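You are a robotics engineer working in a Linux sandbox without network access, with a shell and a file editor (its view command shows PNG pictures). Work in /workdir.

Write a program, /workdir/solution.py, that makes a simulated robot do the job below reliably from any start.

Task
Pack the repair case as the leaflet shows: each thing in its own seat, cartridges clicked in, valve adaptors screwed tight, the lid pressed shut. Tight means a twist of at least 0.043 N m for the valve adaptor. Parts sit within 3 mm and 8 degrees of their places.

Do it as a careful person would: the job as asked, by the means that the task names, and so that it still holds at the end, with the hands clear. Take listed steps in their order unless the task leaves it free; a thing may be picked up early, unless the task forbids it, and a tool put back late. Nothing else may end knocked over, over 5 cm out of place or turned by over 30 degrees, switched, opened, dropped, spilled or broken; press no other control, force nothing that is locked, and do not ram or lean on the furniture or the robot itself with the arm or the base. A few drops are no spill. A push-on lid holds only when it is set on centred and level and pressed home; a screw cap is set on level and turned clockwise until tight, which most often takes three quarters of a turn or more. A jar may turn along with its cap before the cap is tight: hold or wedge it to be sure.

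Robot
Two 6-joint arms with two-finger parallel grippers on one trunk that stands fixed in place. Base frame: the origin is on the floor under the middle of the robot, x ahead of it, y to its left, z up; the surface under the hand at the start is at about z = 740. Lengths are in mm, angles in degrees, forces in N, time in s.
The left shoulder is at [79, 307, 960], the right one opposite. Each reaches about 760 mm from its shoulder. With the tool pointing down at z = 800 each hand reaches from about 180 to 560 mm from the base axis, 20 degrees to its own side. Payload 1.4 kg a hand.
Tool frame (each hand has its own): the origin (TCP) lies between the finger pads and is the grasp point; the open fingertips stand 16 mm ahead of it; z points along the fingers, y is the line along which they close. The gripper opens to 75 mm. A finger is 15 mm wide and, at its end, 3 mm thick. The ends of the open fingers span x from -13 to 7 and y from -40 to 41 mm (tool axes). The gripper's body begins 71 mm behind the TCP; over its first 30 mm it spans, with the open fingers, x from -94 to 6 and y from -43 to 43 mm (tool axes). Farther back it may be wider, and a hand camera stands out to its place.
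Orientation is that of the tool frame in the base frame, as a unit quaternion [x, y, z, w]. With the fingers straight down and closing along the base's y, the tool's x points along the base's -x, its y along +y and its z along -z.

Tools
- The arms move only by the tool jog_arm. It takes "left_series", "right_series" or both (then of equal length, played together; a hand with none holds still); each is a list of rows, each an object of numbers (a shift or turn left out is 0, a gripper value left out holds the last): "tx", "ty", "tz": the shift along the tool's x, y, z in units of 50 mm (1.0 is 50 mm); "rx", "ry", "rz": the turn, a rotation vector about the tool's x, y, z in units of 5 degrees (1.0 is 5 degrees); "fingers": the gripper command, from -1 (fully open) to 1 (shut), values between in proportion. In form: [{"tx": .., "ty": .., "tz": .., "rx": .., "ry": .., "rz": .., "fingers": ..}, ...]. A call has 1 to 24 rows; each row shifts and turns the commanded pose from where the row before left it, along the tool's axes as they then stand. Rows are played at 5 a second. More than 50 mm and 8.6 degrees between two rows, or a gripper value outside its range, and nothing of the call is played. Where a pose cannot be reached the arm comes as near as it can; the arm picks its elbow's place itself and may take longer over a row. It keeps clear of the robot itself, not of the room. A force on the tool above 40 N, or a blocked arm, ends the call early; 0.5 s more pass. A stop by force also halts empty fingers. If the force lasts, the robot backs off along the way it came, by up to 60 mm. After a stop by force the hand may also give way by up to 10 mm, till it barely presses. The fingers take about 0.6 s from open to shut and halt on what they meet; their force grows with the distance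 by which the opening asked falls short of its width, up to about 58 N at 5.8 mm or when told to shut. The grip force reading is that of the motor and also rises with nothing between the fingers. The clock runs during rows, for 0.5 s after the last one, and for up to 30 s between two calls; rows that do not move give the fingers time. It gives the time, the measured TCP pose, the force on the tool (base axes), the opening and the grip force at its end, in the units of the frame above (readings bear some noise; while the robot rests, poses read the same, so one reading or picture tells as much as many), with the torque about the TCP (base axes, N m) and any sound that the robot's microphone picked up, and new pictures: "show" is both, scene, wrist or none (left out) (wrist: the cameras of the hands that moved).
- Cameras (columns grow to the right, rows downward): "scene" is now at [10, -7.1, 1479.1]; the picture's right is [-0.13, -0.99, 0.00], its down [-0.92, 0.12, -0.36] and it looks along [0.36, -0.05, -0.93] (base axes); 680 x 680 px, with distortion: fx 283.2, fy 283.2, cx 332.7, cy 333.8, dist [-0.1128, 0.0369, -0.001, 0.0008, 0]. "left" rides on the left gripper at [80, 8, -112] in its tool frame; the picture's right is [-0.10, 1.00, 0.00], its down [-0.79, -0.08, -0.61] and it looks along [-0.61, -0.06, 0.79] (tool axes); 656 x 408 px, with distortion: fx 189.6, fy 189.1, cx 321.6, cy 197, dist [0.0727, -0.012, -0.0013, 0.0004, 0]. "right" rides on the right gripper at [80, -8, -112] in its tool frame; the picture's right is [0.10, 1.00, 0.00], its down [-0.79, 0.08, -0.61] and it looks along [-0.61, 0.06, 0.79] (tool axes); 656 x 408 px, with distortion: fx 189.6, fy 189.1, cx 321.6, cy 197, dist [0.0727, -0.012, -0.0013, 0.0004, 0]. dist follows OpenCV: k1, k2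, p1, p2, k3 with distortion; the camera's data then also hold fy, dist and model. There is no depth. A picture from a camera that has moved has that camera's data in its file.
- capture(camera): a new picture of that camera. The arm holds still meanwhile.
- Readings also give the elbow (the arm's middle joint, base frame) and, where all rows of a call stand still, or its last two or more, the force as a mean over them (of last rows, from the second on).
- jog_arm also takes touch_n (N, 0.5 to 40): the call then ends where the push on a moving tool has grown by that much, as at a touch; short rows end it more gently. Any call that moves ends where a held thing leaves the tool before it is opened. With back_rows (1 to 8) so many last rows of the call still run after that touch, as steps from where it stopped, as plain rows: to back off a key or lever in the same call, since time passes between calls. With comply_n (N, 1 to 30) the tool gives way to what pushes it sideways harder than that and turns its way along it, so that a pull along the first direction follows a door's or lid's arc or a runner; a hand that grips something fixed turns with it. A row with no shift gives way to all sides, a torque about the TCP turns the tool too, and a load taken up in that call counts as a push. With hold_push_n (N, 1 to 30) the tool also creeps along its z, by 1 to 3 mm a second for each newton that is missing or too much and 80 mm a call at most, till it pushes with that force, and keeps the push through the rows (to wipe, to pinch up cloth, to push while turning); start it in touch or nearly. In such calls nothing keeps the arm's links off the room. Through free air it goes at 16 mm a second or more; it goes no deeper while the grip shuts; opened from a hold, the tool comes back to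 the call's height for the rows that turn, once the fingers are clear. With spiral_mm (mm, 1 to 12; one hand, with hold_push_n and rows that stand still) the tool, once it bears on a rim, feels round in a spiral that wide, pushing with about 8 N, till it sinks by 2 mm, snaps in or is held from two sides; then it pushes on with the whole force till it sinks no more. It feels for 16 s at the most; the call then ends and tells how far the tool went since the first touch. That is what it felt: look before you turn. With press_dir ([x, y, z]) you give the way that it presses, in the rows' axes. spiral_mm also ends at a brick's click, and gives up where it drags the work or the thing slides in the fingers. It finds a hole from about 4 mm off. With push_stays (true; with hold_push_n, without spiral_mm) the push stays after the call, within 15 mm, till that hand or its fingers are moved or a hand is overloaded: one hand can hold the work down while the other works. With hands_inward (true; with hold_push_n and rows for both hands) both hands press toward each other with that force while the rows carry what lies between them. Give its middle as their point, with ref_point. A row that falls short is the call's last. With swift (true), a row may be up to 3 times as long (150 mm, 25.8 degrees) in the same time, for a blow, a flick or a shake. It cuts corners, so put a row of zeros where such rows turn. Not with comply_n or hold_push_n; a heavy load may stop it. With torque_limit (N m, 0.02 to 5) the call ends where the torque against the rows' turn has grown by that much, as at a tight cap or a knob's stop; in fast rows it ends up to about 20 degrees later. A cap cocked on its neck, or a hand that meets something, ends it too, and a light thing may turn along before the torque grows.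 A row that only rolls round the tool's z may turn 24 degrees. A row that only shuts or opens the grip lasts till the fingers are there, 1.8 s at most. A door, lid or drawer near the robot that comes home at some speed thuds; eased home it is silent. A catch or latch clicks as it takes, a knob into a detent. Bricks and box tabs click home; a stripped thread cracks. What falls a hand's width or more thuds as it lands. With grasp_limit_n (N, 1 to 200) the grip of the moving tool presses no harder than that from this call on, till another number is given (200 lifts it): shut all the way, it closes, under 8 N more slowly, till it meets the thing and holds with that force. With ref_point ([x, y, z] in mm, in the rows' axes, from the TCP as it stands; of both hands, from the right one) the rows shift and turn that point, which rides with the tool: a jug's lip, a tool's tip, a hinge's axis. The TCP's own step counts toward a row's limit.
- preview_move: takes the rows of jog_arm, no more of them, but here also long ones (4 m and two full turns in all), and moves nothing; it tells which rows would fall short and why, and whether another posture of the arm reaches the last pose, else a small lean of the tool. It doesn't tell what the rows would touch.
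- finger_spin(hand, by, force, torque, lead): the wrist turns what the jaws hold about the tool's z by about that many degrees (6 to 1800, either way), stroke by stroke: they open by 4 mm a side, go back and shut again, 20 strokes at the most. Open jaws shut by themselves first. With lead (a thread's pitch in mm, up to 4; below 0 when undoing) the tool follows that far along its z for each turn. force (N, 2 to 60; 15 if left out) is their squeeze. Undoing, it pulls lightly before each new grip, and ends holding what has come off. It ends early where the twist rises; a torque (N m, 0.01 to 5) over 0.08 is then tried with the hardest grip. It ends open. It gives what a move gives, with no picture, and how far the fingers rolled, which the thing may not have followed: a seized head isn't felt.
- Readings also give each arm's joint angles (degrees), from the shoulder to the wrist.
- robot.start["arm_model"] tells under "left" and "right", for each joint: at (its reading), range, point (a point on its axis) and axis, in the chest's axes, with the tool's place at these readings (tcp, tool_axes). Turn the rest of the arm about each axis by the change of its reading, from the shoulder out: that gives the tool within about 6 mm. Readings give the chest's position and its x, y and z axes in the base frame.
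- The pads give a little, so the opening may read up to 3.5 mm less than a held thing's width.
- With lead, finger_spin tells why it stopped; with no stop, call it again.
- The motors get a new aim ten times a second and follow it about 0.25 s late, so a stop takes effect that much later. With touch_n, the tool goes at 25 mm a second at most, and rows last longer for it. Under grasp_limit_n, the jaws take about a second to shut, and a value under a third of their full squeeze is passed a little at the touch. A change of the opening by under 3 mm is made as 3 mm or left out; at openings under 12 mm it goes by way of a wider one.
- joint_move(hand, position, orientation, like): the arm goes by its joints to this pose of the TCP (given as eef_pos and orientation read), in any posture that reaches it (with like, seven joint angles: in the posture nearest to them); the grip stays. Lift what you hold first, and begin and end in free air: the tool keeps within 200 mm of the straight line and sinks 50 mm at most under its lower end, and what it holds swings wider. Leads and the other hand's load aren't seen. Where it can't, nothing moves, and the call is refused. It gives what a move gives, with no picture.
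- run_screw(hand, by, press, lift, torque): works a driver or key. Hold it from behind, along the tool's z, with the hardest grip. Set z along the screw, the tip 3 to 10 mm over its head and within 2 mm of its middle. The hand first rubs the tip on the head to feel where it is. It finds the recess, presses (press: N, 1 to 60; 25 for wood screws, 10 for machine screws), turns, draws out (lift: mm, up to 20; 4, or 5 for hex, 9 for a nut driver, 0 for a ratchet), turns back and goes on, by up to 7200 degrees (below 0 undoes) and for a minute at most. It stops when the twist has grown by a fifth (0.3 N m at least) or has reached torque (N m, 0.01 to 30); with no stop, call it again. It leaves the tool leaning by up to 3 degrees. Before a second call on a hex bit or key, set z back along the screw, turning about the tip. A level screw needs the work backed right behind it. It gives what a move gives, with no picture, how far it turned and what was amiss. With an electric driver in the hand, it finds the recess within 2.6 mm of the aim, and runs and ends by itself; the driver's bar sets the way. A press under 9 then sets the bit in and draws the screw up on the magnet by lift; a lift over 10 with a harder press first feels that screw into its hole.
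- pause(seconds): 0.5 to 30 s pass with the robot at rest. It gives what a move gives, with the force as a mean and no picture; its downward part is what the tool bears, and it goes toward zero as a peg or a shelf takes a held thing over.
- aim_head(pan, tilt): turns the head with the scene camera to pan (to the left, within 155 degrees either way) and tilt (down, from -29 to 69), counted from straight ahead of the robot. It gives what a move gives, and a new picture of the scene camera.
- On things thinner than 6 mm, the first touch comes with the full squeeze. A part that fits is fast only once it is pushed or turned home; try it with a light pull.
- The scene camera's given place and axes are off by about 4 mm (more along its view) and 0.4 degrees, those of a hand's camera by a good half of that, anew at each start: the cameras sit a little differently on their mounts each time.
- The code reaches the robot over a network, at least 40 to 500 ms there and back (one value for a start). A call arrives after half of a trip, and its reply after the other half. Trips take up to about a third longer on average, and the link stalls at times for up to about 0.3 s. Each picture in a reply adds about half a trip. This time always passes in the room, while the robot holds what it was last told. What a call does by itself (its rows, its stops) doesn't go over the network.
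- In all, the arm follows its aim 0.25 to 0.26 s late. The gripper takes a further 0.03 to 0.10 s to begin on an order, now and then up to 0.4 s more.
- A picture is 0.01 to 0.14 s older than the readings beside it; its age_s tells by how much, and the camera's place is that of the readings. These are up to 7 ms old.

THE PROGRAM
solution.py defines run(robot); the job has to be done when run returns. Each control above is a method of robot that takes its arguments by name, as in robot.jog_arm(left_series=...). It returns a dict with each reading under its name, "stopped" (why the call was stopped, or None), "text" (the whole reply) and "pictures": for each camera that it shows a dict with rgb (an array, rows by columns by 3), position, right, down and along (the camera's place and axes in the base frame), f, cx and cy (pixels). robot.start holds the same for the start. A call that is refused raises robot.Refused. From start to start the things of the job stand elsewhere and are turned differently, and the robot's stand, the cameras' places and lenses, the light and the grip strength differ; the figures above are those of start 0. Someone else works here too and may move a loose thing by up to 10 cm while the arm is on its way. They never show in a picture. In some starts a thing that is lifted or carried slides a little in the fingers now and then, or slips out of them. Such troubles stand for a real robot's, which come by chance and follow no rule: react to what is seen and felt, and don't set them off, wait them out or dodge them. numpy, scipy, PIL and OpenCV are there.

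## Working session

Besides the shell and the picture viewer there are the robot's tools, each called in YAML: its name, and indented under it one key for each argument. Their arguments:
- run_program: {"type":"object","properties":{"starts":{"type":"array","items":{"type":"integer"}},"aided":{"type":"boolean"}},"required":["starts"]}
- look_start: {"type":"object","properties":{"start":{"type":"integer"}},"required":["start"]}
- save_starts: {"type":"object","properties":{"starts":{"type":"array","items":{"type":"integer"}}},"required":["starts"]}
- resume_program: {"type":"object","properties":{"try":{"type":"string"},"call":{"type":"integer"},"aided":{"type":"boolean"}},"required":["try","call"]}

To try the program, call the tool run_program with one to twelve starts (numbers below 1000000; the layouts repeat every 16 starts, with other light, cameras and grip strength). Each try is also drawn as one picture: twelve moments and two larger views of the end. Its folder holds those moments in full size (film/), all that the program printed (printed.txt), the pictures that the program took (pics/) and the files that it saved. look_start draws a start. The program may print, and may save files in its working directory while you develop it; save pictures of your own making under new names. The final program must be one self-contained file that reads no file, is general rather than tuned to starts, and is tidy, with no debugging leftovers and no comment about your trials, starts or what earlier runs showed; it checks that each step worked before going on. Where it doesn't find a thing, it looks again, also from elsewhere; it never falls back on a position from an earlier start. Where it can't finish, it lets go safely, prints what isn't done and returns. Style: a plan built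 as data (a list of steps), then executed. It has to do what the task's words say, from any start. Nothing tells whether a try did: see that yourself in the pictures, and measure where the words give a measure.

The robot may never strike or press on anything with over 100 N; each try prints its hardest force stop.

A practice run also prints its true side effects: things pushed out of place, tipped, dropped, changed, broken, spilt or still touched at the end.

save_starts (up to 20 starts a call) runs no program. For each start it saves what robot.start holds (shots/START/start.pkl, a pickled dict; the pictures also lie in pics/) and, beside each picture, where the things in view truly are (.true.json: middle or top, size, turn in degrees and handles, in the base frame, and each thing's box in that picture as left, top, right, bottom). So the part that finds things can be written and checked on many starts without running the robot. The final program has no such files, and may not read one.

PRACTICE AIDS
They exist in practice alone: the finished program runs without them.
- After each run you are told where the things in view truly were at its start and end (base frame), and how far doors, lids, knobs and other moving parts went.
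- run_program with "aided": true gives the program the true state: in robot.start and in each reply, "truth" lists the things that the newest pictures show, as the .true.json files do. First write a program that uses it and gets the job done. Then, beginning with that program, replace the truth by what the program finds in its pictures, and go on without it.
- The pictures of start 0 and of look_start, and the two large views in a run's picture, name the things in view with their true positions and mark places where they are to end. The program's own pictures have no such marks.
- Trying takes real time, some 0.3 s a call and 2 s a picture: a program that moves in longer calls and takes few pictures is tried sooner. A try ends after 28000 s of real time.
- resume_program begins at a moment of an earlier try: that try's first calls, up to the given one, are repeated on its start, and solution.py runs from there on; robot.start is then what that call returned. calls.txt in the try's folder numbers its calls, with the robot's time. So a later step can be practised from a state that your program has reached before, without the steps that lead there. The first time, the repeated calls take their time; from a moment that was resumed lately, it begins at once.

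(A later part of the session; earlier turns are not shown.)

```bash
cd /workdir; cat src/n_plan*; cat src/m_hands*
```

```text
# ---------------------------------------------------------------- the job

ATTEMPTS = 6
PRESSES = (12, 20, 27, 33, 38)


class Packer:
    """The steps of the job, each of which may be begun again after a trouble."""

    def __init__(self, robot):
        self.hands = Hands(robot)
        self.bench, self.arms = self.hands.bench, self.hands.arms
        self.shunned, self.last_grasp, self.misjudged = [], None, []

    def look_round(self):
        picture = self.hands.head_picture()
        self.bench.survey(picture)
        doubtful = self.bench.update(picture)
        self.hands.calibrate()
        self.hands.seek(doubtful)

    def bring_case_near(self):
        bench, goal = self.bench, place_for_case(self.bench)
        way = np.vstack([carry(between(bench.case, goal, share), CASE_SPOTS * [1.05, 1.08, 1]) for share in np.linspace(0.2, 1, 5)])
        mark("goal", change=to_six(inverse(bench.case) @ goal)[[0, 1, 5]], place=goal[:2, 3])
        for _ in range(4):
            if norm(to_six(inverse(bench.case) @ goal) * [1, 1, 1, 1, 1, 2.5]) < 18:
                return
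            self.clear(way, None, goal)
            self.hands.drag_case(*plan_drag(self.arms, bench, goal))
        raise Trouble("the case does not come near")

    def clear(self, points, spared, case):
        """Move the things aside that are in the way of some points."""
        for _ in range(12):
            things = [thing for thing in self.bench.in_the_way(points) if thing is not spared]
            if not things:
                return
            moves = [(self.plan(thing, case @ thing.kind.seats[0], kept_free=points), thing) for thing in things]
            move, thing = min(moves, key=lambda each: each[0].cost if each[0] else np.inf)
            if move is None:
                self.draw_near(thing, spared)
            else:
                self.make(move, thing)
        raise Trouble("things stay in the way")

    def plan(self, thing, place, kept_free=(), terrain=None):
        """A thing's next move toward a place, or aside if some points are to be kept free."""
        bench = self.bench
        terrain = terrain or bench.terrain(thing)
        seating = seating_costs(self.arms, thing.kind, place, Terrain(bench.fixtures, []) if len(kept_free) else terrain)
        seating = np.minimum(seating, 40) if len(kept_free) else seating
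        rests = bench.free_rests(thing, terrain, place[:3, 3], kept_free)
        return plan_move(self.arms, thing, place, seating, terrain, rests, self.shunned, aside=len(kept_free) > 0 or thing.astray)

    def make(self, move, thing):
        """Make a move. Tells whether the thing is now held, ready for its seat."""
        mark("plan", kind=thing.kind.name, cost=move.cost, side=move.arm.side, direct=move.leave is None, tilt=lean_of(move.take @ DOWN))
        self.last_grasp = move.arm, move.take
        if thing.astray:
            self.hands.pick_out(move.arm, thing, move.take)
            self.hands.set_down(move.arm, move.leave, move.rest)
            self.hands.take_stock()
        elif not self.hands.take(move.arm, thing, move.take, finely=move.leave is None):
            self.shunned += [self.last_grasp] * (thing in self.misjudged)
            self.misjudged.append(thing)
        elif move.leave is not None:
            self.hands.set_down(move.arm, move.leave, move.rest)
        return move.arm.load is not None

    def draw_near(self, thing, spared=None):
        """Slide a thing that no hand can take toward where one can. Others are moved for it, unless it is itself moved for one."""
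        pulls = [pull for pull in (plan_pull(arm, self.bench, thing, np.inf if spared else 4.5) for arm in self.arms) if pull]
        if not pulls:
            raise Trouble(f"the {thing.kind.name} is out of reach")
        pull = min(pulls, key=lambda each: each.cost)
        mark("pull", kind=thing.kind.name, cost=pull.cost, side=pull.arm.side, tilt=lean_of(pull.tool @ DOWN), way=pull.way[:2], elbow=pull.arm.solve(pull.tool)[2])
        self.clear(pull.sweep(thing), thing, self.bench.case)
        if self.hands.draw_in(pull, thing):
            self.hands.take_stock()

    def make_way(self, thing, place):
        """Deal with what keeps a thing from its seat: the case's place, its neighbours or its own place."""
        bench = self.bench
        bare = bench.terrain(*bench.loose())
        if np.isinf(seating_costs(self.arms, thing.kind, place, bare)).all():
            return self.bring_case_near()
        move = self.plan(thing, place, terrain=bare)
        points = carry(move.take, np.vstack([BODY_SPOTS, finger_spots(thing.kind.width + 12)])) if move else ()
        if move and any(other is not thing for other in bench.in_the_way(points)):
            return self.clear(points, thing, bench.case)
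        return self.draw_near(thing)

    def fetch(self, kind, seat):
        """Get a thing of a kind into a hand, held as its seat asks. Returns the arm."""
        bench = self.bench
        for _ in range(12):
            if not bench.loose(kind):
                raise Trouble(f"the {kind.name} does not show")
            moves = [(self.plan(thing, bench.case @ seat), thing) for thing in bench.loose(kind)]
            move, thing = min(moves, key=lambda each: each[0].cost if each[0] else 1000 + reaches(each[1].centre).min())
            if move is None:
                self.make_way(thing, bench.case @ seat)
            elif self.make(move, thing):
                return move.arm
        raise Trouble(f"the {kind.name} does not come to hand")

    def packed(self, kind, seat):
        return next((thing for thing in self.bench.packed() if thing.kind is kind and norm((thing.seat - seat)[:2, 3]) < 1), None)

    def lay(self, name, number, presses=()):
        kind = KINDS[name]
        if not self.packed(kind, kind.seats[number]):
            arm = self.fetch(kind, kind.seats[number])
            self.hands.insert(arm, kind.seats[number], presses)
            thing = self.hands.let_go(arm)
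            if not presses:
                self.hands.check_packed(arm, thing)

    def click_in(self, name, number):
        self.lay(name, number, PRESSES)

    def screw_on(self, name, number):
        kind, seat = KINDS[name], KINDS[name].seats[number]
        if not self.packed(kind, seat):
            self.hands.insert(self.fetch(kind, seat), seat)
        self.hands.screw_tight(self.packed(kind, seat))

    def stand_clear(self):
        self.hands.head_picture()

    def let_go_safely(self):
        """Put what a hand holds back where it lay, and open the hands."""
        for arm in self.arms:
            load = arm.load
            if load and load.thing.seat is None and arm.opening > 0.6 * load.opening:
                try:
                    self.hands.set_down(arm, load.origin @ load.grasp, load.origin)
                except Trouble as trouble:
                    print(f"While putting back the {load.thing.kind.name}: {trouble}")
            arm.load = None
            if not arm.parked:
                self.hands.draw_back(arm)

    def recover(self, step):
        """Free the hands, and see anew where things are."""
        self.shunned += [self.last_grasp] * bool(self.last_grasp)
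        self.let_go_safely()
        for arm in self.arms:
            arm.local_frames.clear()
        if step.action is not Packer.look_round:
            self.hands.take_stock()

    def carry_out(self, step):
        """Do a step, beginning again after each trouble. Tells whether it got done."""
        self.shunned, self.last_grasp, self.misjudged = [], None, []
        mark("begin", kind=step.text)
        for attempt in range(ATTEMPTS):
            try:
                if attempt:
                    self.recover(step)
                step.action(self, *step.arguments)
                return True
            except Trouble as trouble:
                mark("trouble", why=str(trouble))
                print(f"{step.text}: {trouble}")
        return False


@dataclass
class Step:
    text: str
    action: object
    arguments: tuple = ()


def steps_for(verb, action, *names):
    """One step for each seat of the named kinds."""
    return [Step(f"{verb} {name}" + f" {number + 1}" * (len(KINDS[name].seats) > 1), action, (name, number))
            for name in names for number in range(len(KINDS[name].seats))]


PLAN = [
    Step("look round", Packer.look_round),
    Step("bring the case near", Packer.bring_case_near),
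    *steps_for("lay in", Packer.lay, "green lever", "yellow lever", "blue lever"),
    *steps_for("click in", Packer.click_in, "cartridge"),
    *steps_for("lay in", Packer.lay, "spoke key", "patch tin", "rim tape", "brake pad"),
    *steps_for("screw on", Packer.screw_on, "valve adaptor"),
    *steps_for("stand in", Packer.lay, "lamp cell", "inflator head", "chalk", "glue pot"),
    *steps_for("press on", Packer.click_in, "lid"),
    Step("stand clear", Packer.stand_clear),
]


def run(robot):
    packer = Packer(robot)
    for number, step in enumerate(PLAN):
        if not packer.carry_out(step):
            packer.let_go_safely()
            print("Not done: " + ", ".join(left.text for left in PLAN[number:]))
            return
    print("The case is packed and shut.")
# ---------------------------------------------------------------- taking and placing

FINE = (1.6, 1.0, 0.7)
LOOKOUTS = [(x, y) for x, ys in ((200, (120, 400, -400, -120)), (420, (-150, -450, 450, 150))) for y in ys]
SEARCH = [(0, 0), (0, 0), (0.9, 0), (-0.9, 0), (0, 0.9), (0, -0.9), (1.8, 0), (-1.8, 0)]
LID_OVERSHOOT = 14.0
LENGTHWISE_DOWN, CROSSWISE_DOWN = [(share / 4, 1) for share in range(4, -1, -1)], [(0, share / 10) for share in range(9, -1, -1)]
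CASE_FRICTION = 2.4
THREAD_PITCH, TIGHT_TWIST, FEWEST_TURNS, USUAL_TURNS, MOST_TURNS = 0.6, 0.06, 2.5, 5, 11


def meeting_point(sightings, height, height_spread, size):
    """The point that agrees best with some lines of sight, each from an eye to a measured point, and with a height."""
    normal = np.diag([0, 0, height_spread ** -2])
    pull = normal @ [0, 0, height]
    for (eye, point), spread in zip(sightings[::-1], (0.4, 1.0)):
        along = np.outer(point - eye, point - eye) / norm(point - eye) ** 2
        weight = (np.eye(3) - along) / spread ** 2 + along / (220 / size) ** 2
        normal, pull = normal + weight, pull + weight @ point
    return np.linalg.solve(normal, pull)


@dataclass
class Load:
    """A thing in the fingers: the tool's pose in its frame, where it lay, where and how the hand's camera last
    measured it, whether a second look has confirmed that, and the seat that has caught it once a snap is heard."""
    thing: Thing
    grasp: np.ndarray
    opening: float
    origin: np.ndarray
    measured_at: np.ndarray = None
    measured_grasp: np.ndarray = None
    imprint: Imprint = None
    score: float = 0.0
    confirmed: bool = False
    catch: np.ndarray = None

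    @property
    def foot(self):
        return inverse(self.grasp)[:3, 3]

    def pose(self, tool):
        return tool @ inverse(self.grasp)

    def spot(self, corner):
        """A corner of its underside, in the tool's frame."""
        return carry(inverse(self.grasp), corner * self.thing.kind.size / 2)


class Hands:
    """Moves of the two arms over the bench."""

    def __init__(self, robot):
        self.robot, self.bench = robot, Bench()
        self.arms = [Arm(robot, side) for side in SIGNS]

    def travel(self, arm, goal, pace=28.0):
        """Go up, across and down to a tool pose, with the other arm out of the way."""
        for other in self.arms:
            if other is not arm and not other.parked and not np.allclose(goal, parking(arm.side)):
                self.park(other)
        if not arm.in_step:
            arm.lift(np.clip(BENCH_Z + 110 - arm.tool[2, 3], 0, 45))
            arm.regain_step()
        arm.parked = False
        arm.recall_frame(goal[:3, 3])
        spots, load = [BODY_SPOTS, finger_spots(arm.opening)[::4]], arm.load
        if load:
            spots.append(carry(inverse(load.grasp), spots_on(load.thing.kind.bulk, 8)))
        joints = route(arm, goal, np.vstack(spots), self.bench.terrain(load and load.thing))
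        if joints is None:
            raise Trouble("there is no free way for the arm")
        self.check(arm, arm.follow(paced(arm.side, joints, pace)))

    def check(self, arm, played=True):
        if arm.load and arm.opening < 0.6 * arm.load.opening:
            raise Trouble(f"the {arm.load.thing.kind.name} has left the fingers")
        if not played and (arm.load is None or arm.load.thing.seat is None):
            raise Trouble("the arm was stopped")

    def park(self, arm):
        if not arm.parked:
            self.travel(arm, parking(arm.side), 40)
            arm.parked = True

    def head_picture(self):
        """The bench from the head, with both arms out of the way."""
        for arm in self.arms:
            self.park(arm)
        picture = Picture(self.robot.aim_head(pan=0, tilt=60)["pictures"]["scene"])
        return picture.without([part.moved(arm.tool) for arm in self.arms for part in (PALM, fingers_mesh(arm.opening))], 7)

    def seek(self, finds):
        """Look for missing things with the hands' cameras: at doubtful finds, along the near edge where the head does not
        see, over the bench, and in the case."""
        bench = self.bench
        for place in [find.thing.centre[:2] for find in finds] + LOOKOUTS:
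            arm = self.arms[int(place[1] < 0)]
            for tool in viewpoints(arm, np.array([*place, BENCH_Z]), bench.terrain(), 1) if bench.missing() else []:
                arm.open_to(0)
                self.travel(arm, tool, 40)
                finds += bench.search(arm.look(), bench.loose()).things(bench.missing(), place, 220)
                mark("seek", side=arm.side, camera=arm.tool @ arm.mount, tool=arm.tool, finds=[(find.thing.kind.name, round(find.likeness, 2), find.thing.centre.round().tolist()) for find in finds])
                bench.adopt(finds, SURE)
        for arm in self.arms:
            for tool in viewpoints(arm, bench.case[:3, 3], bench.terrain(), 1) if set(bench.missing()) - {LID} else []:
                self.travel(arm, tool, 40)
                picture = self.sight_case(arm)
                search = CaseSearch(picture, bench.backdrop(picture), bench.case)
                finds += [find for find in map(search.stray, set(bench.missing()) - {LID}) if find.likeness > 0.6]
                mark("strays", side=arm.side, camera=picture.camera, tool=arm.tool, finds=[(find.thing.kind.name, round(find.likeness, 2), find.thing.centre.round().tolist()) for find in finds])
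        bench.adopt(finds)

    def take_stock(self):
        """See anew where the case and the things are."""
        picture = self.head_picture()
        self.bench.follow_case(picture)
        self.seek(self.bench.update(picture))

    def calibrate(self):
        """Look at the empty case from many postures, to learn how the arms and their cameras truly stand."""
< truncated lines 325-564 >
...case @ seat, turn_z(np.array(kind.spins))
        cost = seat_costs(arm, kind, place, load.grasp, terrain, leeway=2.5)
        if kind is ADAPTOR:
            cost -= np.minimum(stroke_steps(arm, place @ spins @ load.grasp, terrain), 10) / 2
        if np.isinf(cost).all():
            raise Trouble(f"the {kind.name} cannot get to its seat as it is held")
        seat = seat @ spins[cost.argmin()]
        corners = np.array([[1, 1, 0], [1, -1, 0], [-1, 1, 0], [-1, -1, 0]]) * any(kind.lean)
        tools = self.bench.case @ seat @ np.array([leaning(kind, corner, *kind.lean) for corner in corners]) @ load.grasp
        turn, joints = (self.bench.case @ seat)[:3, :3], arm.solve(tools)
        rises = [arm.wrist_turns(angles, load.spot(corner), turn @ corner)[1] for angles, corner in zip(joints, corners)]
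        cramped = 20 * (corners @ seat[0, :3] > 0) if kind is LID else 6 * np.abs(np.add(rises, 0.1))
        return seat, corners[np.argmin(np.minimum(strain(arm, tools, terrain), 50) + cramped)]

    def lay_down(self, arm, seat, corner, leans, push):
        """Take the held thing through some leans about its low corner, which stays where it is and is pushed as given."""
        load, kind = arm.load, arm.load.thing.kind
        place = shift(*carry(arm.tool, load.spot(corner))[:2], BENCH_Z + seat[2, 3]) @ turn_z(yaw_of(load.pose(arm.tool)))
        tools = place @ pose(-corner * kind.size / 2) @ np.array([leaning(kind, corner, *np.multiply(lean, kind.lean)) for lean in leans])
        self.check(arm, arm.follow(arm.solve(tools @ load.grasp), firmly=leans[-1] == (0, 0), bearing=(load.foot, push)))

    def slide_in(self, arm, seat, corner):
        """Stand the lid's low corner in the case, slide it to the end wall and then to the long wall, laying it down after each."""
        load, ways = arm.load, (self.bench.case @ seat)[:3, :2].T * corner[:2, None]
        self.check(arm, arm.sink(load.spot(corner), self.gaps(arm).min() + 5, firmly=True))
        mark("stood", gaps=[self.gaps(arm).min(), self.gaps(arm).max()], past=(carry(inverse(self.bench.case @ seat), carry(arm.tool, load.spot(corner))) * corner - LID.size / 2)[:2], corner=corner[:2])
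        for way, leans in zip(ways, (LENGTHWISE_DOWN, CROSSWISE_DOWN)):
            self.check(arm, arm.glide(pose(way * (LID.margin + LID_OVERSHOOT)) @ arm.tool, 2.5, bearing=(load.foot, [0, 0, -3])))
            mark("slid", gaps=[self.gaps(arm).min(), self.gaps(arm).max()], past=(carry(inverse(self.bench.case @ seat), carry(arm.tool, load.spot(corner))) * corner - LID.size / 2)[:2],
                 off=to_six(inverse(self.bench.case @ seat) @ load.pose(arm.tool))[3:])
            self.lay_down(arm, seat, corner, leans, way - [0, 0, 4])
            mark("laid", gaps=[self.gaps(arm).min(), self.gaps(arm).max()], past=(carry(inverse(self.bench.case @ seat), carry(arm.tool, load.spot(corner))) * corner - LID.size / 2)[:2],
                 off=to_six(inverse(self.bench.case @ seat) @ load.pose(arm.tool))[3:])

    def lean_in(self, arm, seat, corner):
        """Dip the held thing's low corner into its seat, shove it against the two walls there, and lay the thing down from there."""
        load, kind = arm.load, arm.load.thing.kind
        spot, turn = load.spot(corner), (self.bench.case @ seat)[:3, :3]
        rise = arm.wrist_turns(arm.joints, spot, (kind.margin + 0.5) * turn @ corner)[1]
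        dip = np.clip(0.7 * kind.rim + rise, 0.55 * kind.rim, 0.8 * kind.rim)
        self.check(arm, arm.sink(spot, self.gaps(arm).min() + dip))
        arm.trim(spot, carry(arm.tool, spot) - [0, 0, self.gaps(arm).min() + dip], aside=4, high=kind.rim / 5, tries=3)
        before, depth = carry(arm.tool, spot), -self.gaps(arm).min()
        self.check(arm, arm.shove(spot, (kind.margin + 4) * turn @ corner))
        mark("shoved", depth=depth, went=(carry(arm.tool, spot) - before) @ turn * (corner + [0, 0, 1]),
             past=(carry(inverse(self.bench.case @ seat), carry(arm.tool, spot)) * corner - kind.size / 2)[:2], corner=corner[:2])
        self.lay_down(arm, seat, corner, LENGTHWISE_DOWN + CROSSWISE_DOWN, 0.8 * turn @ corner - [0, 0, 3])

    def insert(self, arm, seat, presses=()):
        """Bring the held thing over its seat by the hand's camera and lower it in, then press harder and harder till it snaps."""
        bench, load, kind = self.bench, arm.load, arm.load.thing.kind
        corner, refusals = None, 0
        for offset in SEARCH:
            arriving = corner is None
            if arriving:
                seat, corner = self.way_in(arm, seat)
            entry = shift(z=kind.rim) @ seat @ shift(*offset)
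            if corner.any():
                entry = entry @ pose(-kind.margin * corner - [0, 0, 1]) @ turn_z(75 * sum(offset) / kind.size[0]) @ leaning(kind, corner, *kind.lean)
            if arriving:
                self.travel(arm, arm.raised(bench.case @ entry @ load.grasp, 30 if kind is LID else 15))
            if self.line_up(arm, entry):
                load.catch = seat if presses else None
                if corner.any():
                    (self.slide_in if kind is LID else self.lean_in)(arm, seat, corner)
                else:
                    first = min(kind.rim, 4.5)
                    self.check(arm, arm.sink(load.foot, self.gaps(arm).min() + first, kind.rim - first + 1, firmly=True))
                if load.thing.seat is not None:
                    return
                picture = self.sight_case(arm)
                unmoved, gaps = self.still_held(arm, picture, 1), self.gaps(arm)
                mark("sunk", elbow=arm.joints[2], lean=lean_of(arm.tool @ DOWN), gaps=[gaps.min(), gaps.max()], off=to_six(inverse(bench.case @ seat) @ load.pose(arm.tool)))
                aside = norm((load.pose(arm.tool) - bench.case @ seat)[:2, 3])
                entered = gaps.mean() < -1.5 if kind is LID else gaps.max() < -0.6 * kind.rim and aside < 5 and (unmoved or kind.grip > 20)
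                for force in presses if entered else ():
                    if load.thing.seat is None:
                        arm.press(PINCH, force)
                if entered and not presses:
                    load.thing.seat = seat
                    arm.deepen(-0.4 * np.clip(gaps.mean() + kind.rim + 0.3, -2.5, 2.5) * (kind is not ADAPTOR))
                if load.thing.seat is not None:
                    return
                refusals += entered + 2 * (gaps.min() > 4)
                if unmoved and not entered and abs(gaps.min()) < 3.5 and not corner.any():
                    ray = load.thing.centre - picture.camera[:3, 3]
                    load.grasp = inverse(pose(-gaps.min() * ray / ray[2]) @ load.pose(arm.tool)) @ arm.tool
                arm.sink(load.foot, min(self.gaps(arm).min(), 0) - (18 if corner.any() else 11))
                if refusals > 2:
                    break
                if unmoved and arm.in_step:
                    continue
            self.travel(arm, load.measured_at)
            self.sight_load(arm)
            corner = None
        raise Trouble(f"the {kind.name} does not go into its seat")

    def check_packed(self, arm, thing):
        """See, from two heights if need be, that a thing that was let go sits in its seat."""
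        for _ in range(2):
            picture = self.sight_case(arm).without(self.bench.meshes(thing), 0)
            backdrop = self.bench.backdrop(picture, *self.bench.things)
            found, score = measured(picture, thing.kind.mesh, thing.pose, [3, 3, 3, 0.05, 0.05, 0.01], FINE, backdrop=backdrop)
            mark("packed", side=arm.side, kind=thing.kind.name, camera=picture.camera, tool=arm.tool, case=self.bench.case, found=found, score=score, off=(inverse(thing.pose) @ found)[:3, 3])
            ray = thing.centre - picture.camera[:3, 3]
            aside = norm(np.cross((found - thing.pose)[:3, 3], ray)) / norm(ray)
            if score > 0.28 and aside < 2.8 and stands_out(picture, thing.kind.mesh, found, backdrop):
                return
            self.travel(arm, shift(z=30) @ arm.tool)
        self.bench.things.remove(thing)
        raise Trouble(f"the {thing.kind.name} does not sit in its seat")

    def close_on_case(self, arm, grasp, opening, force):
        """Close the fingers on something that is fast to the case, at a tool pose in the case's frame."""
        arm.open_to(opening)
        self.travel(arm, shift(z=24) @ self.bench.case @ grasp, 34)
        for _ in range(3):
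            self.sight_case(arm)
            goal = carry(self.bench.case @ grasp, PINCH)
            if norm((carry(arm.tool, PINCH) - goal)[:2]) < 4.5:
                break
            self.check(arm, arm.glide(shift(z=22) @ self.bench.case @ grasp))
        self.check(arm, arm.glide(self.bench.case @ grasp, 3))
        if carry(arm.tool, PINCH)[2] > goal[2] + 3.5:
            arm.sink(PINCH, -3)
            arm.trim(PINCH, goal, aside=1, tries=3)
            arm.sink(PINCH, carry(arm.tool, PINCH)[2] - goal[2])
        arm.trim(PINCH, goal, aside=2.2, high=1.8, tries=3)
        arm.shut(force)
        mark("closed", opening=arm.opening, off=carry(arm.tool, PINCH) - goal)

    def draw_back(self, arm, height=HOVER):
        """Open the fingers a little and lift them clear."""
        arm.open_to(arm.opening + 9)
        arm.lift(height, 3)

    def drag_case(self, arm, grasp, goal):
        """Pinch the case's wall and slide the case to a goal."""
        bench = self.bench
        self.close_on_case(arm, grasp, 15, 45)
        if not 0.3 < arm.opening < 6:
            raise Trouble("the fingers missed the case's wall")
        for legs in range(math.ceil(norm((goal - bench.case)[:3, 3]) / 80), 0, -1):
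            end = between(bench.case, goal, 1 / legs)
            way = (end - bench.case)[:3, 3]
            self.check(arm, arm.glide(end @ grasp, 6, bearing=(inverse(grasp)[:3, 3], CASE_FRICTION * way / (norm(way) + 3))))
            heading = turn_z(yaw_of(arm.tool @ inverse(grasp)))
            bench.move_case(shift(*carry(arm.tool, PINCH)[:2], BENCH_Z) @ heading @ shift(*-carry(grasp, PINCH)[:2]))
            mark("dragged", short=to_six(inverse(bench.case) @ end)[[0, 1, 5]])
            self.sight_case(arm)
        self.draw_back(arm)

    def draw_in(self, pull, thing):
        """Set a fingertip on a thing and slide it along. Tells whether it was where it was thought."""
        arm, before = pull.arm, thing.centre
        arm.open_to(pull.opening)
        self.travel(arm, pose(-0.25 * (pull.tool[:3, 2] * [100, 100, 0] - [0, 0, 160])) @ pull.tool)
        sightings = [self.sight_thing(arm, thing, True)]
        if norm(thing.centre - before) > 35:
            return False
        for height in (16, 9):
            self.check(arm, arm.glide(arm.raised(pose(thing.centre - before) @ pull.tool, height)))
            sightings.append(self.sight_thing(arm, thing, False))
            centre = meeting_point(sightings, thing.centre[2], 6, thing.kind.span)
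            rise = np.array([0, 0, thing.centre[2] - centre[2]])
            arm.correct(pose(rise))
            sightings = [(eye + rise, point + rise) for eye, point in sightings]
            thing.pose = pose(centre + rise - thing.centre) @ thing.pose
            mark("pin", rise=rise[2], joints=arm.joints)
        goal = carry(pose(thing.centre - before) @ pull.tool, pull.tip)
        arm.trim(pull.tip, goal, aside=1.5)
        arm.touch_down(pull.tip, carry(arm.tool, pull.tip)[2] - goal[2])
        mark("rest", off=carry(arm.tool, pull.tip) - goal, side=arm.side, kind=thing.kind.name, camera=arm.look().camera, found=thing.pose, score=1)
        start = arm.tool
        for share in np.linspace(0, 1, 1 + round(norm(pull.way) / 43))[1:]:
            self.check(arm, arm.in_step and arm.glide(pose(share * pull.way) @ start, 4, bearing=(pull.tip, [0, 0, -5])))
            if arm.tip_height < thing.kind.size.min() / 2:
                break
        thing.pose = pose(share * pull.way) @ thing.pose
        mark("pulled", share=share, off=carry(arm.tool, pull.tip) - goal - share * pull.way, side=arm.side, kind=thing.kind.name, camera=arm.look().camera, found=thing.pose, score=1)
        arm.lift(HOVER)
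        return True

    def twist(self, arm, thing, angle):
        """Turn the held adaptor clockwise. Tells whether the twist has grown to that of a tight one."""
        spot, before = carry(inverse(arm.tool), thing.pose[:3, 3]) * [1, 0, 1], yaw_of(arm.tool)
        axis, angles = pose(carry(arm.tool, spot)), np.linspace(0, angle, 1 + math.ceil(angle / 6))[1:]
        tools = shift(z=-THREAD_PITCH * angles / 360) @ axis @ turn_z(-angles) @ inverse(axis) @ arm.tool
        played = arm.follow(arm.solve(tools), bearing=(spot, [0, 0, -1.5]), torque_limit=TIGHT_TWIST)
        thing.turns += ((before - yaw_of(arm.tool) + 30) % 360 - 30) / 360
        mark("twist", turns=thing.turns, stopped=str(arm.reply["stopped"])[:45], tips=arm.tip_height, moment=arm.reply[arm.side + "_moment"][2] * 100)
        return not played and "torque grew" in str(arm.reply["stopped"])

    def screw_tight(self, thing):
        """Turn an adaptor on its stud, stroke by stroke, till its twist has grown at two strokes running."""
        spins, stops, misses = turn_z(np.array(ROUND)), 0, 0
        while stops < (2 if thing.turns > USUAL_TURNS else 4):
            terrain, holder = self.bench.terrain(thing), next((arm for arm in self.arms if arm.load), None)
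            if holder:
                axis = pose(thing.centre)
                arm, holder.load = holder, None
                arm.relax()
                steps = stroke_steps(arm, axis @ spins @ inverse(axis) @ arm.tool, terrain)[0]
            else:
                tips = ADAPTOR.tips - THREAD_PITCH * thing.turns
                grasps = thing.seat @ shift(z=tips + 15) @ spins @ DOWN @ shift(-PINCH[0])
                runs = np.array([stroke_steps(arm, self.bench.case @ grasps, terrain) for arm in self.arms])
                which, start = np.unravel_index(runs.argmax(), runs.shape)
                arm, steps = self.arms[which], runs.max()
                if steps < 2:
                    raise Trouble("no hand has room to turn the valve adaptor")
                self.close_on_case(arm, grasps[start], ADAPTOR.width + 12, 25)
            if not 0.7 * ADAPTOR.width < arm.opening < ADAPTOR.width + 2:
                self.draw_back(arm)
                self.check_packed(arm, thing)
                misses += 1
                if misses > 5:
                    raise Trouble("the fingers keep missing the valve adaptor on its stud")
                continue
            stops = (stops + 1) * (steps > 0 and self.twist(arm, thing, steps * ROUND[1]))
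            self.draw_back(arm, 14)
            if thing.turns > MOST_TURNS:
                raise Trouble("the valve adaptor does not get tight")
        if thing.turns < FEWEST_TURNS:
            raise Trouble("the valve adaptor jams on its stud")
```

```bash
cd /workdir; sed -n 118,365p src/m_hands.py
```

```text
        self.seek(self.bench.update(picture))

    def calibrate(self):
        """Look at the empty case from many postures, to learn how the arms and their cameras truly stand."""
        def view_of_case(arm):
            picture = arm.look()
            start = slide(picture, paint_case, picture.view_of(bench.case), 3, 45)
            return match(picture, paint_case, start, [30, 30, 30, 5, 5, 5], (4, 3, 2, *FINE))

        bench, sightings, mounts = self.bench, [], {arm: arm.mount for arm in self.arms}
        for arm in self.arms:
            for number, tool in enumerate(viewpoints(arm, bench.case[:3, 3], bench.terrain(), 6)):
                self.travel(arm, tool, 40)
                if number == 0:
                    mounts[arm] = arm.mount = find_mount(arm)
                    posture, sways = arm.joints, []
                    for way in (1, -1, 1):
                        arm.follow(posture - np.outer([1, 2, 2, 2, 1, 0], way * (USUAL_PLAY > 0)))
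                        view = view_of_case(arm).view
                        sways.append((arm.readings + arm.offsets, way, view))
                    arm.play = fit_play(arm, sways)
                    arm.slack = -arm.play / 2
                    mark("play", play=arm.play * 10, sways=sways)
                found = view_of_case(arm)
                if found.score > 0.5:
                    sightings.append((arm, arm.joints - arm.offsets, found.view))
                    fit_arms(self.arms, sightings, mounts, bench.case)

    def sight_case(self, arm):
        """Measure the case in a hand's picture; it also shows how high and level the hand truly is."""
        bench, picture = self.bench, arm.look()
        if arm.load:
            arm.load.thing.pose = arm.load.pose(arm.tool)
        clear, paint, view = picture.without(bench.meshes(*bench.packed()), 3), bench.painter(), picture.view_of(bench.case)
        found = match(clear, paint, view, [8, 8, 4, 0.7, 0.7, 3], (6, 4, 2.5, 1.6))
        for reach in (30, 80):
            if found.score < 0.4:
                wide = match(clear, paint, slide(clear, paint, view, 4, reach), [30, 30, 10, 1.2, 1.2, 10], (6, 4, 3, 2.5, 1.6))
                found = wide if wide.score > found.score + 0.1 else found
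        rough = found
        if found.score < 0.25:
            raise Trouble("the case is not where it was")
        if not (arm.load and arm.load.thing.kind is LID):
            found = match(picture.without(bench.meshes(), 3), paint_case, found.view, [2, 2, 3, 1, 1, 1], FINE)
        focus = shift(*np.clip(carry(inverse(bench.case), arm.tool[:3, 3])[:2], np.negative(CASE_HALF), CASE_HALF))
        mark("case", score=found.score, rough=rough.score * 10, change=to_six(inverse(focus) @ inverse(view) @ found.view @ focus),
             refined=to_six(inverse(focus) @ inverse(rough.view) @ found.view @ focus)[:3])
        seen = picture.camera @ found.view
        level = shift(*(seen @ focus)[:2, 3], BENCH_Z) @ turn_z(yaw_of(seen)) @ inverse(focus)
        arm.correct(level @ inverse(seen))
        picture.camera = arm.tool @ arm.mount
        bench.move_case(level)
        return picture

    def sight_load(self, arm):
        """Measure, over the bare bench, where the held thing sits in the fingers. At first its height in them is known by touch."""
        load, whole = arm.load, arm.look()
        load.confirmed = load.imprint is not None and load.imprint.likeness(whole)[7] > 0.8
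        mark("again", likeness=load.imprint and load.imprint.likeness(whole)[5:10] * 100)
        if load.confirmed:
            return
        kind, picture = load.thing.kind, whole.without(self.bench.meshes(load.thing), 0)
        guess, across = load.pose(arm.tool), turn_z(yaw_of(arm.tool, 1) - 90)[:3, :3]
        spread = [2, 0.7, 1.5 if load.imprint else 0.12, 0.05, 0.05, 0.01 if kind.spins == ROUND else 0.5]
        found, score = measured(picture, kind.mesh, guess, spread, FINE, across)
        mark("load", side=arm.side, kind=kind.name, guess=guess, found=found, score=score, camera=picture.camera, tool=arm.tool)
        if load.imprint and (score < load.score - 0.1 or norm((found - guess)[:3, 3]) > 4):
            raise Trouble(f"the {kind.name} has slipped in the fingers")
        load.thing.pose = found if score > 0.3 else guess
        load.grasp = load.measured_grasp = inverse(load.thing.pose) @ arm.tool
        load.measured_at, load.imprint, load.score = arm.tool, Imprint(whole, load.thing.mesh), score

    def sight_thing(self, arm, thing, widely):
        """The line of sight to a thing on the bench, whose pose is brought up to date. Widely, it may lie any way nearby."""
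        def fit(guess):
            spread = [15, 15, 8, 0.05, 0.05, 0.01 if guess.round else 12]
            return measured(picture, kind.mesh, guess.pose, spread, (2.5, *FINE), reach=40 if widely and guess is thing else 8)

        def merit(each):
            place, score = each
            neck = filled(picture, NECK.moved(place)) if kind is CARTRIDGE else 0
            return score + 0.3 * neck - norm((carry(place, kind.centre) - thing.centre)[:2]) / 400

        kind, picture = thing.kind, arm.look().without(self.bench.meshes(thing), 0)
        finds = self.bench.search(picture).things([kind], thing.centre, 90) if widely else []
        guesses = [thing] + [find.thing for find in finds]
        guesses += [guess.turned(180) for guess in guesses if widely and not guess.round and len(kind.spins) != 2]
        fits = list(map(fit, guesses))
        found, score = max(fits, key=merit)
        mark("thing", side=arm.side, kind=kind.name, guess=thing.pose, found=found, score=score, camera=picture.camera, tool=arm.tool, scores=[round(f[1], 2) for f in fits])
        alike = any(find.likeness > 0.8 and norm(find.thing.centre - carry(found, kind.centre)) < 15 for find in finds)
        if widely and score < (0.28 if alike else 0.45):
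            self.bench.disprove(thing)
            raise Trouble(f"the {kind.name} is not where it was")
        found = found if score > 0.25 else thing.pose
        sighting = picture.camera[:3, 3], carry(found, kind.centre)
        height = BENCH_Z + carry(kind.rests()[int(lean_of(found) > 45)], kind.centre)[2]
        centre = meeting_point([sighting], height, 2.5, kind.span)
        thing.pose = shift(*(centre - sighting[1])[:2], height - sighting[1][2]) @ found
        return sighting

    def take(self, arm, thing, tool, finely):
        """Look at a thing, feel for the bench beside it, and close the fingers on it: finely at the height that its seat
        asks for, else down at the bench. Tells whether it was where it was thought."""
        kind, grasp, before = thing.kind, inverse(thing.pose) @ tool, thing.pose
        terrain, width, low = self.bench.terrain(thing), float(kind.width_for(grasp)), grounded(tool, kind.width, kind.ledge)
        opening = next((width + more for more in (30, 22, 16) if terrain.room(carry(low, finger_spots(width + more + 8)), True) > -1),
                       width + 12)
        arm.open_to(opening)
        self.travel(arm, shift(z=HOVER) @ low)
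        sightings = [self.sight_thing(arm, thing, True)]
        spin = min(turn_z(np.array(kind.spins)), key=lambda spin: norm(to_six(inverse(before) @ thing.pose @ spin)[3:]))
        thing.pose = thing.pose @ spin
        change = to_six(inverse(before) @ thing.pose)
        if norm(change[:3]) > 25 or norm(change[3:]) > 12:
            return False
        self.check(arm, arm.glide(arm.raised(grounded(thing.pose @ grasp, opening, kind.ledge), 11), 5))
        if not arm.touch_down(PINCH, arm.tip_height - kind.ledge):
            raise Trouble("the fingers did not find the bench")
        rise = np.array([0, 0, kind.ledge - arm.tip_height])
        if norm(rise) > 14:
            raise Trouble("the fingers came down on something")
        arm.correct(pose(rise))
        sightings = [(eye + rise, point + rise) for eye, point in sightings]
        thing.pose = pose(meeting_point(sightings, thing.centre[2], 0.4, kind.span) - thing.centre) @ thing.pose
        mark("touch", rise=rise[2], side=arm.side, elbow=arm.joints[2], lean=lean_of(arm.tool @ DOWN), finely=finely)
        sightings.append(self.sight_thing(arm, thing, False))
        centre = meeting_point(sightings, thing.centre[2], 0.4, kind.span)
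        arm.correct(shift(z=thing.centre[2] - centre[2]))
        thing.pose = shift(*(centre - thing.centre)[:2]) @ thing.pose
        tool = thing.pose @ grasp if finely else grounded(thing.pose @ grasp, opening, kind.ledge)
        if finely:
            arm.trim(PINCH, carry(tool, PINCH), yaw_of(tool, 1), aside=0.7, high=1.3)
            self.check(arm, arm.in_step and norm(carry(arm.tool, PINCH) - carry(tool, PINCH)) < 5)
            if kind.ribbed:
                width = 8.0
                arm.open_to(12.5)
                arm.touch_down(PINCH, 2.5)
                arm.correct(shift(z=np.clip(LEVER_TOP - arm.tip_height, -3, 3)))
        elif norm((carry(arm.tool, PINCH) - carry(tool, PINCH))[:2]) > 2.5:
            arm.sink(PINCH, -10)
            arm.trim(PINCH, carry(tool, PINCH), yaw_of(tool, 1), aside=1.5)
            arm.touch_down(PINCH, arm.tip_height - kind.ledge)
        arm.shut(kind.grip)
        self.hold(arm, thing, width)
        if finely:
            self.sight_load(arm)
        return True

    def pick_out(self, arm, thing, tool):
        """Look closely at a thing that lies loose in the case, and pinch it as low as its neighbours allow."""
        bench, kind, grasp = self.bench, thing.kind, inverse(thing.pose) @ tool
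        width = float(kind.width_for(grasp))
        arm.open_to(width + 12)
        self.travel(arm, shift(z=HOVER) @ tool)
        picture = self.sight_case(arm)
        found, score = measured(picture, kind.mesh, thing.pose, [8, 8, 3, 0.05, 0.05, 0.01 if thing.round else 12], (2.5, *FINE),
                                reach=12, backdrop=bench.backdrop(picture))
        mark("thing", side=arm.side, kind=kind.name, guess=thing.pose, found=found, score=score, camera=picture.camera, tool=arm.tool)
        thing.pose, thing.astray = found if score > 0.35 else thing.pose, False
        tool = skimming(thing.pose @ grasp, width + 12, bench.terrain(thing))
        self.close_on_case(arm, inverse(bench.case) @ tool, width + 12, kind.grip)
        bench.disproved += [thing] * bool(score < 0.35)
        self.hold(arm, thing, width)

    def hold(self, arm, thing, width):
        """Note that the fingers have drawn a thing to their middle and squared it, and lift it."""
        kind, heading, pinch = thing.kind, yaw_of(arm.tool, 1), carry(arm.tool, PINCH)
        mark("shut", opening=arm.opening, off=(inverse(thing.pose) @ arm.tool @ pose(PINCH))[:2, 3], tips=arm.tip_height)
        if not 0.4 * width < arm.opening < width + 3:
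            arm.open_to(kind.width + 20)
            raise Trouble(f"the fingers missed the {kind.name}")
        if kind.spins != ROUND or lean_of(thing.pose) > 45:
            heading -= wrapped(heading - yaw_of(thing.pose, 1), 90)
        squaring = cv2.Rodrigues(np.cross(turn_z(heading)[:3, 0], arm.tool[:3, 1]))[0]
        squared = pose(pinch, squaring) @ pose(-pinch) @ thing.pose
        aside = carry(inverse(arm.tool) @ squared, kind.centre)[1]
        arm.load, thing.seat = Load(thing, inverse(squared) @ arm.tool @ shift(y=aside), arm.opening, thing.pose), None
        self.check(arm, arm.sink(PINCH, -9) and arm.lift(23))

    def let_go(self, arm, more=8.0):
        thing = arm.load.thing
        thing.pose = arm.load.pose(arm.tool) if thing.seat is None else self.bench.case @ thing.seat
        arm.open_to(arm.opening + more)
        arm.load = None
        arm.lift(HOVER, 2.5)
        return thing

    def set_down(self, arm, tool, rest):
        """Stand the held thing on the bench, from a tool pose that leaves it resting as given."""
        load, thing = arm.load, arm.load.thing
        held = np.vstack([carry(inverse(load.grasp), thing.kind.outline), finger_spots(arm.opening)])
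        tool = shift(z=-lowest(tool, held)) @ tool
        self.travel(arm, arm.raised(tool, 18))
        arm.touch_down(load.foot, lowest(arm.tool, held))
        self.check(arm)
        arm.correct(shift(z=-lowest(arm.tool, held)))
        self.let_go(arm, 18)
        lying = lean_of(rest) > 45
        turn = 0.0 if thing.kind.spins == ROUND and not lying else wrapped(yaw_of(thing.pose, 2 * lying) - yaw_of(rest, 2 * lying))
        centre = carry(rest, thing.kind.centre)
        thing.pose = shift(*thing.centre[:2]) @ turn_z(turn) @ shift(*-centre[:2]) @ rest

    def gaps(self, arm):
        """How high the corners of the held thing's underside are over the rim of its seat."""
        kind = arm.load.thing.kind
        return carry(arm.load.pose(arm.tool), kind.underside)[:, 2] - BENCH_Z - kind.seats[0][2, 3] - kind.rim

    def still_held(self, arm, picture, leeway):
        """Whether the held thing sits in the fingers as it was measured. The lid sags in them, so its handle is measured anew."""
        load = arm.load
        mark("held", side=arm.side, kind=load.thing.kind.name, found=load.pose(arm.tool), camera=picture.camera, case=self.bench.case,
             likeness=load.imprint.likeness(picture))
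        if load.thing.kind is not LID:
            return load.imprint.fits(picture, leeway)
        guess = arm.tool @ inverse(load.measured_grasp)
        found, score = measured(picture, LID.mesh, guess, [3, 0.05, 3.5, 0.02, 0.02, 0.02], (2.5, *FINE), guess[:3, :3])
        mark("lid", score=score * 100, change=to_six(inverse(guess) @ found)[[0, 2, 4]])
        load.grasp = inverse(found) @ arm.tool
        return score > 0.6

    def line_up(self, arm, entry):
        """Bring the held thing to where the shoulder alone takes it to a pose in the case. Tells whether it has stayed in the fingers as it was."""
        load, kind = arm.load, arm.load.thing.kind
        for _ in range(8):
            if not (self.still_held(arm, self.sight_case(arm), int(kind.margin > 0)) or load.confirmed):
                return False
            target = self.bench.case @ entry
            heading = None if kind.spins == ROUND else yaw_of(target @ load.grasp, 1)
            change = arm.change_to(load.foot, target[:3, 3], heading)
            landing = inverse(target) @ load.pose(arm.tool_at(arm.joints + change))
            uneven = np.abs(landing[2, :2]) @ kind.size[:2] > (10 if kind is LID else 2.5) or lean_of(landing) > 3
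            rough = uneven or not 1.5 < self.gaps(arm).min() < 20 or np.abs(change[3:5]).max() > 2.5
            mark("over", gap=self.gaps(arm).min(), change=change * [1, 1, 1, 4.2, 2.9, 1], lean=lean_of(landing), rough=rough)
            if rough:
                self.check(arm, arm.glide(arm.raised(target @ load.grasp, 10), 2.5))
            elif arm.trim(load.foot, target[:3, 3], heading, max(0.4, kind.margin / 3)) < 1.2 + 0.65 * kind.margin:
                return True
        raise Trouble(f"the {kind.name} cannot be brought over its seat")

    def way_in(self, arm, seat):
        """The seat, turned as suits the arm best, and the corner of it that a long thing enters first."""
        load, kind, terrain = arm.load, arm.load.thing.kind, self.bench.terrain(arm.load.thing)
        place, spins = self.bench.case @ seat, turn_z(np.array(kind.spins))
        cost = seat_costs(arm, kind, place, load.grasp, terrain, leeway=2.5)
        if kind is ADAPTOR:
            cost -= np.minimum(stroke_steps(arm, place @ spins @ load.grasp, terrain), 10) / 2
        if np.isinf(cost).all():
```

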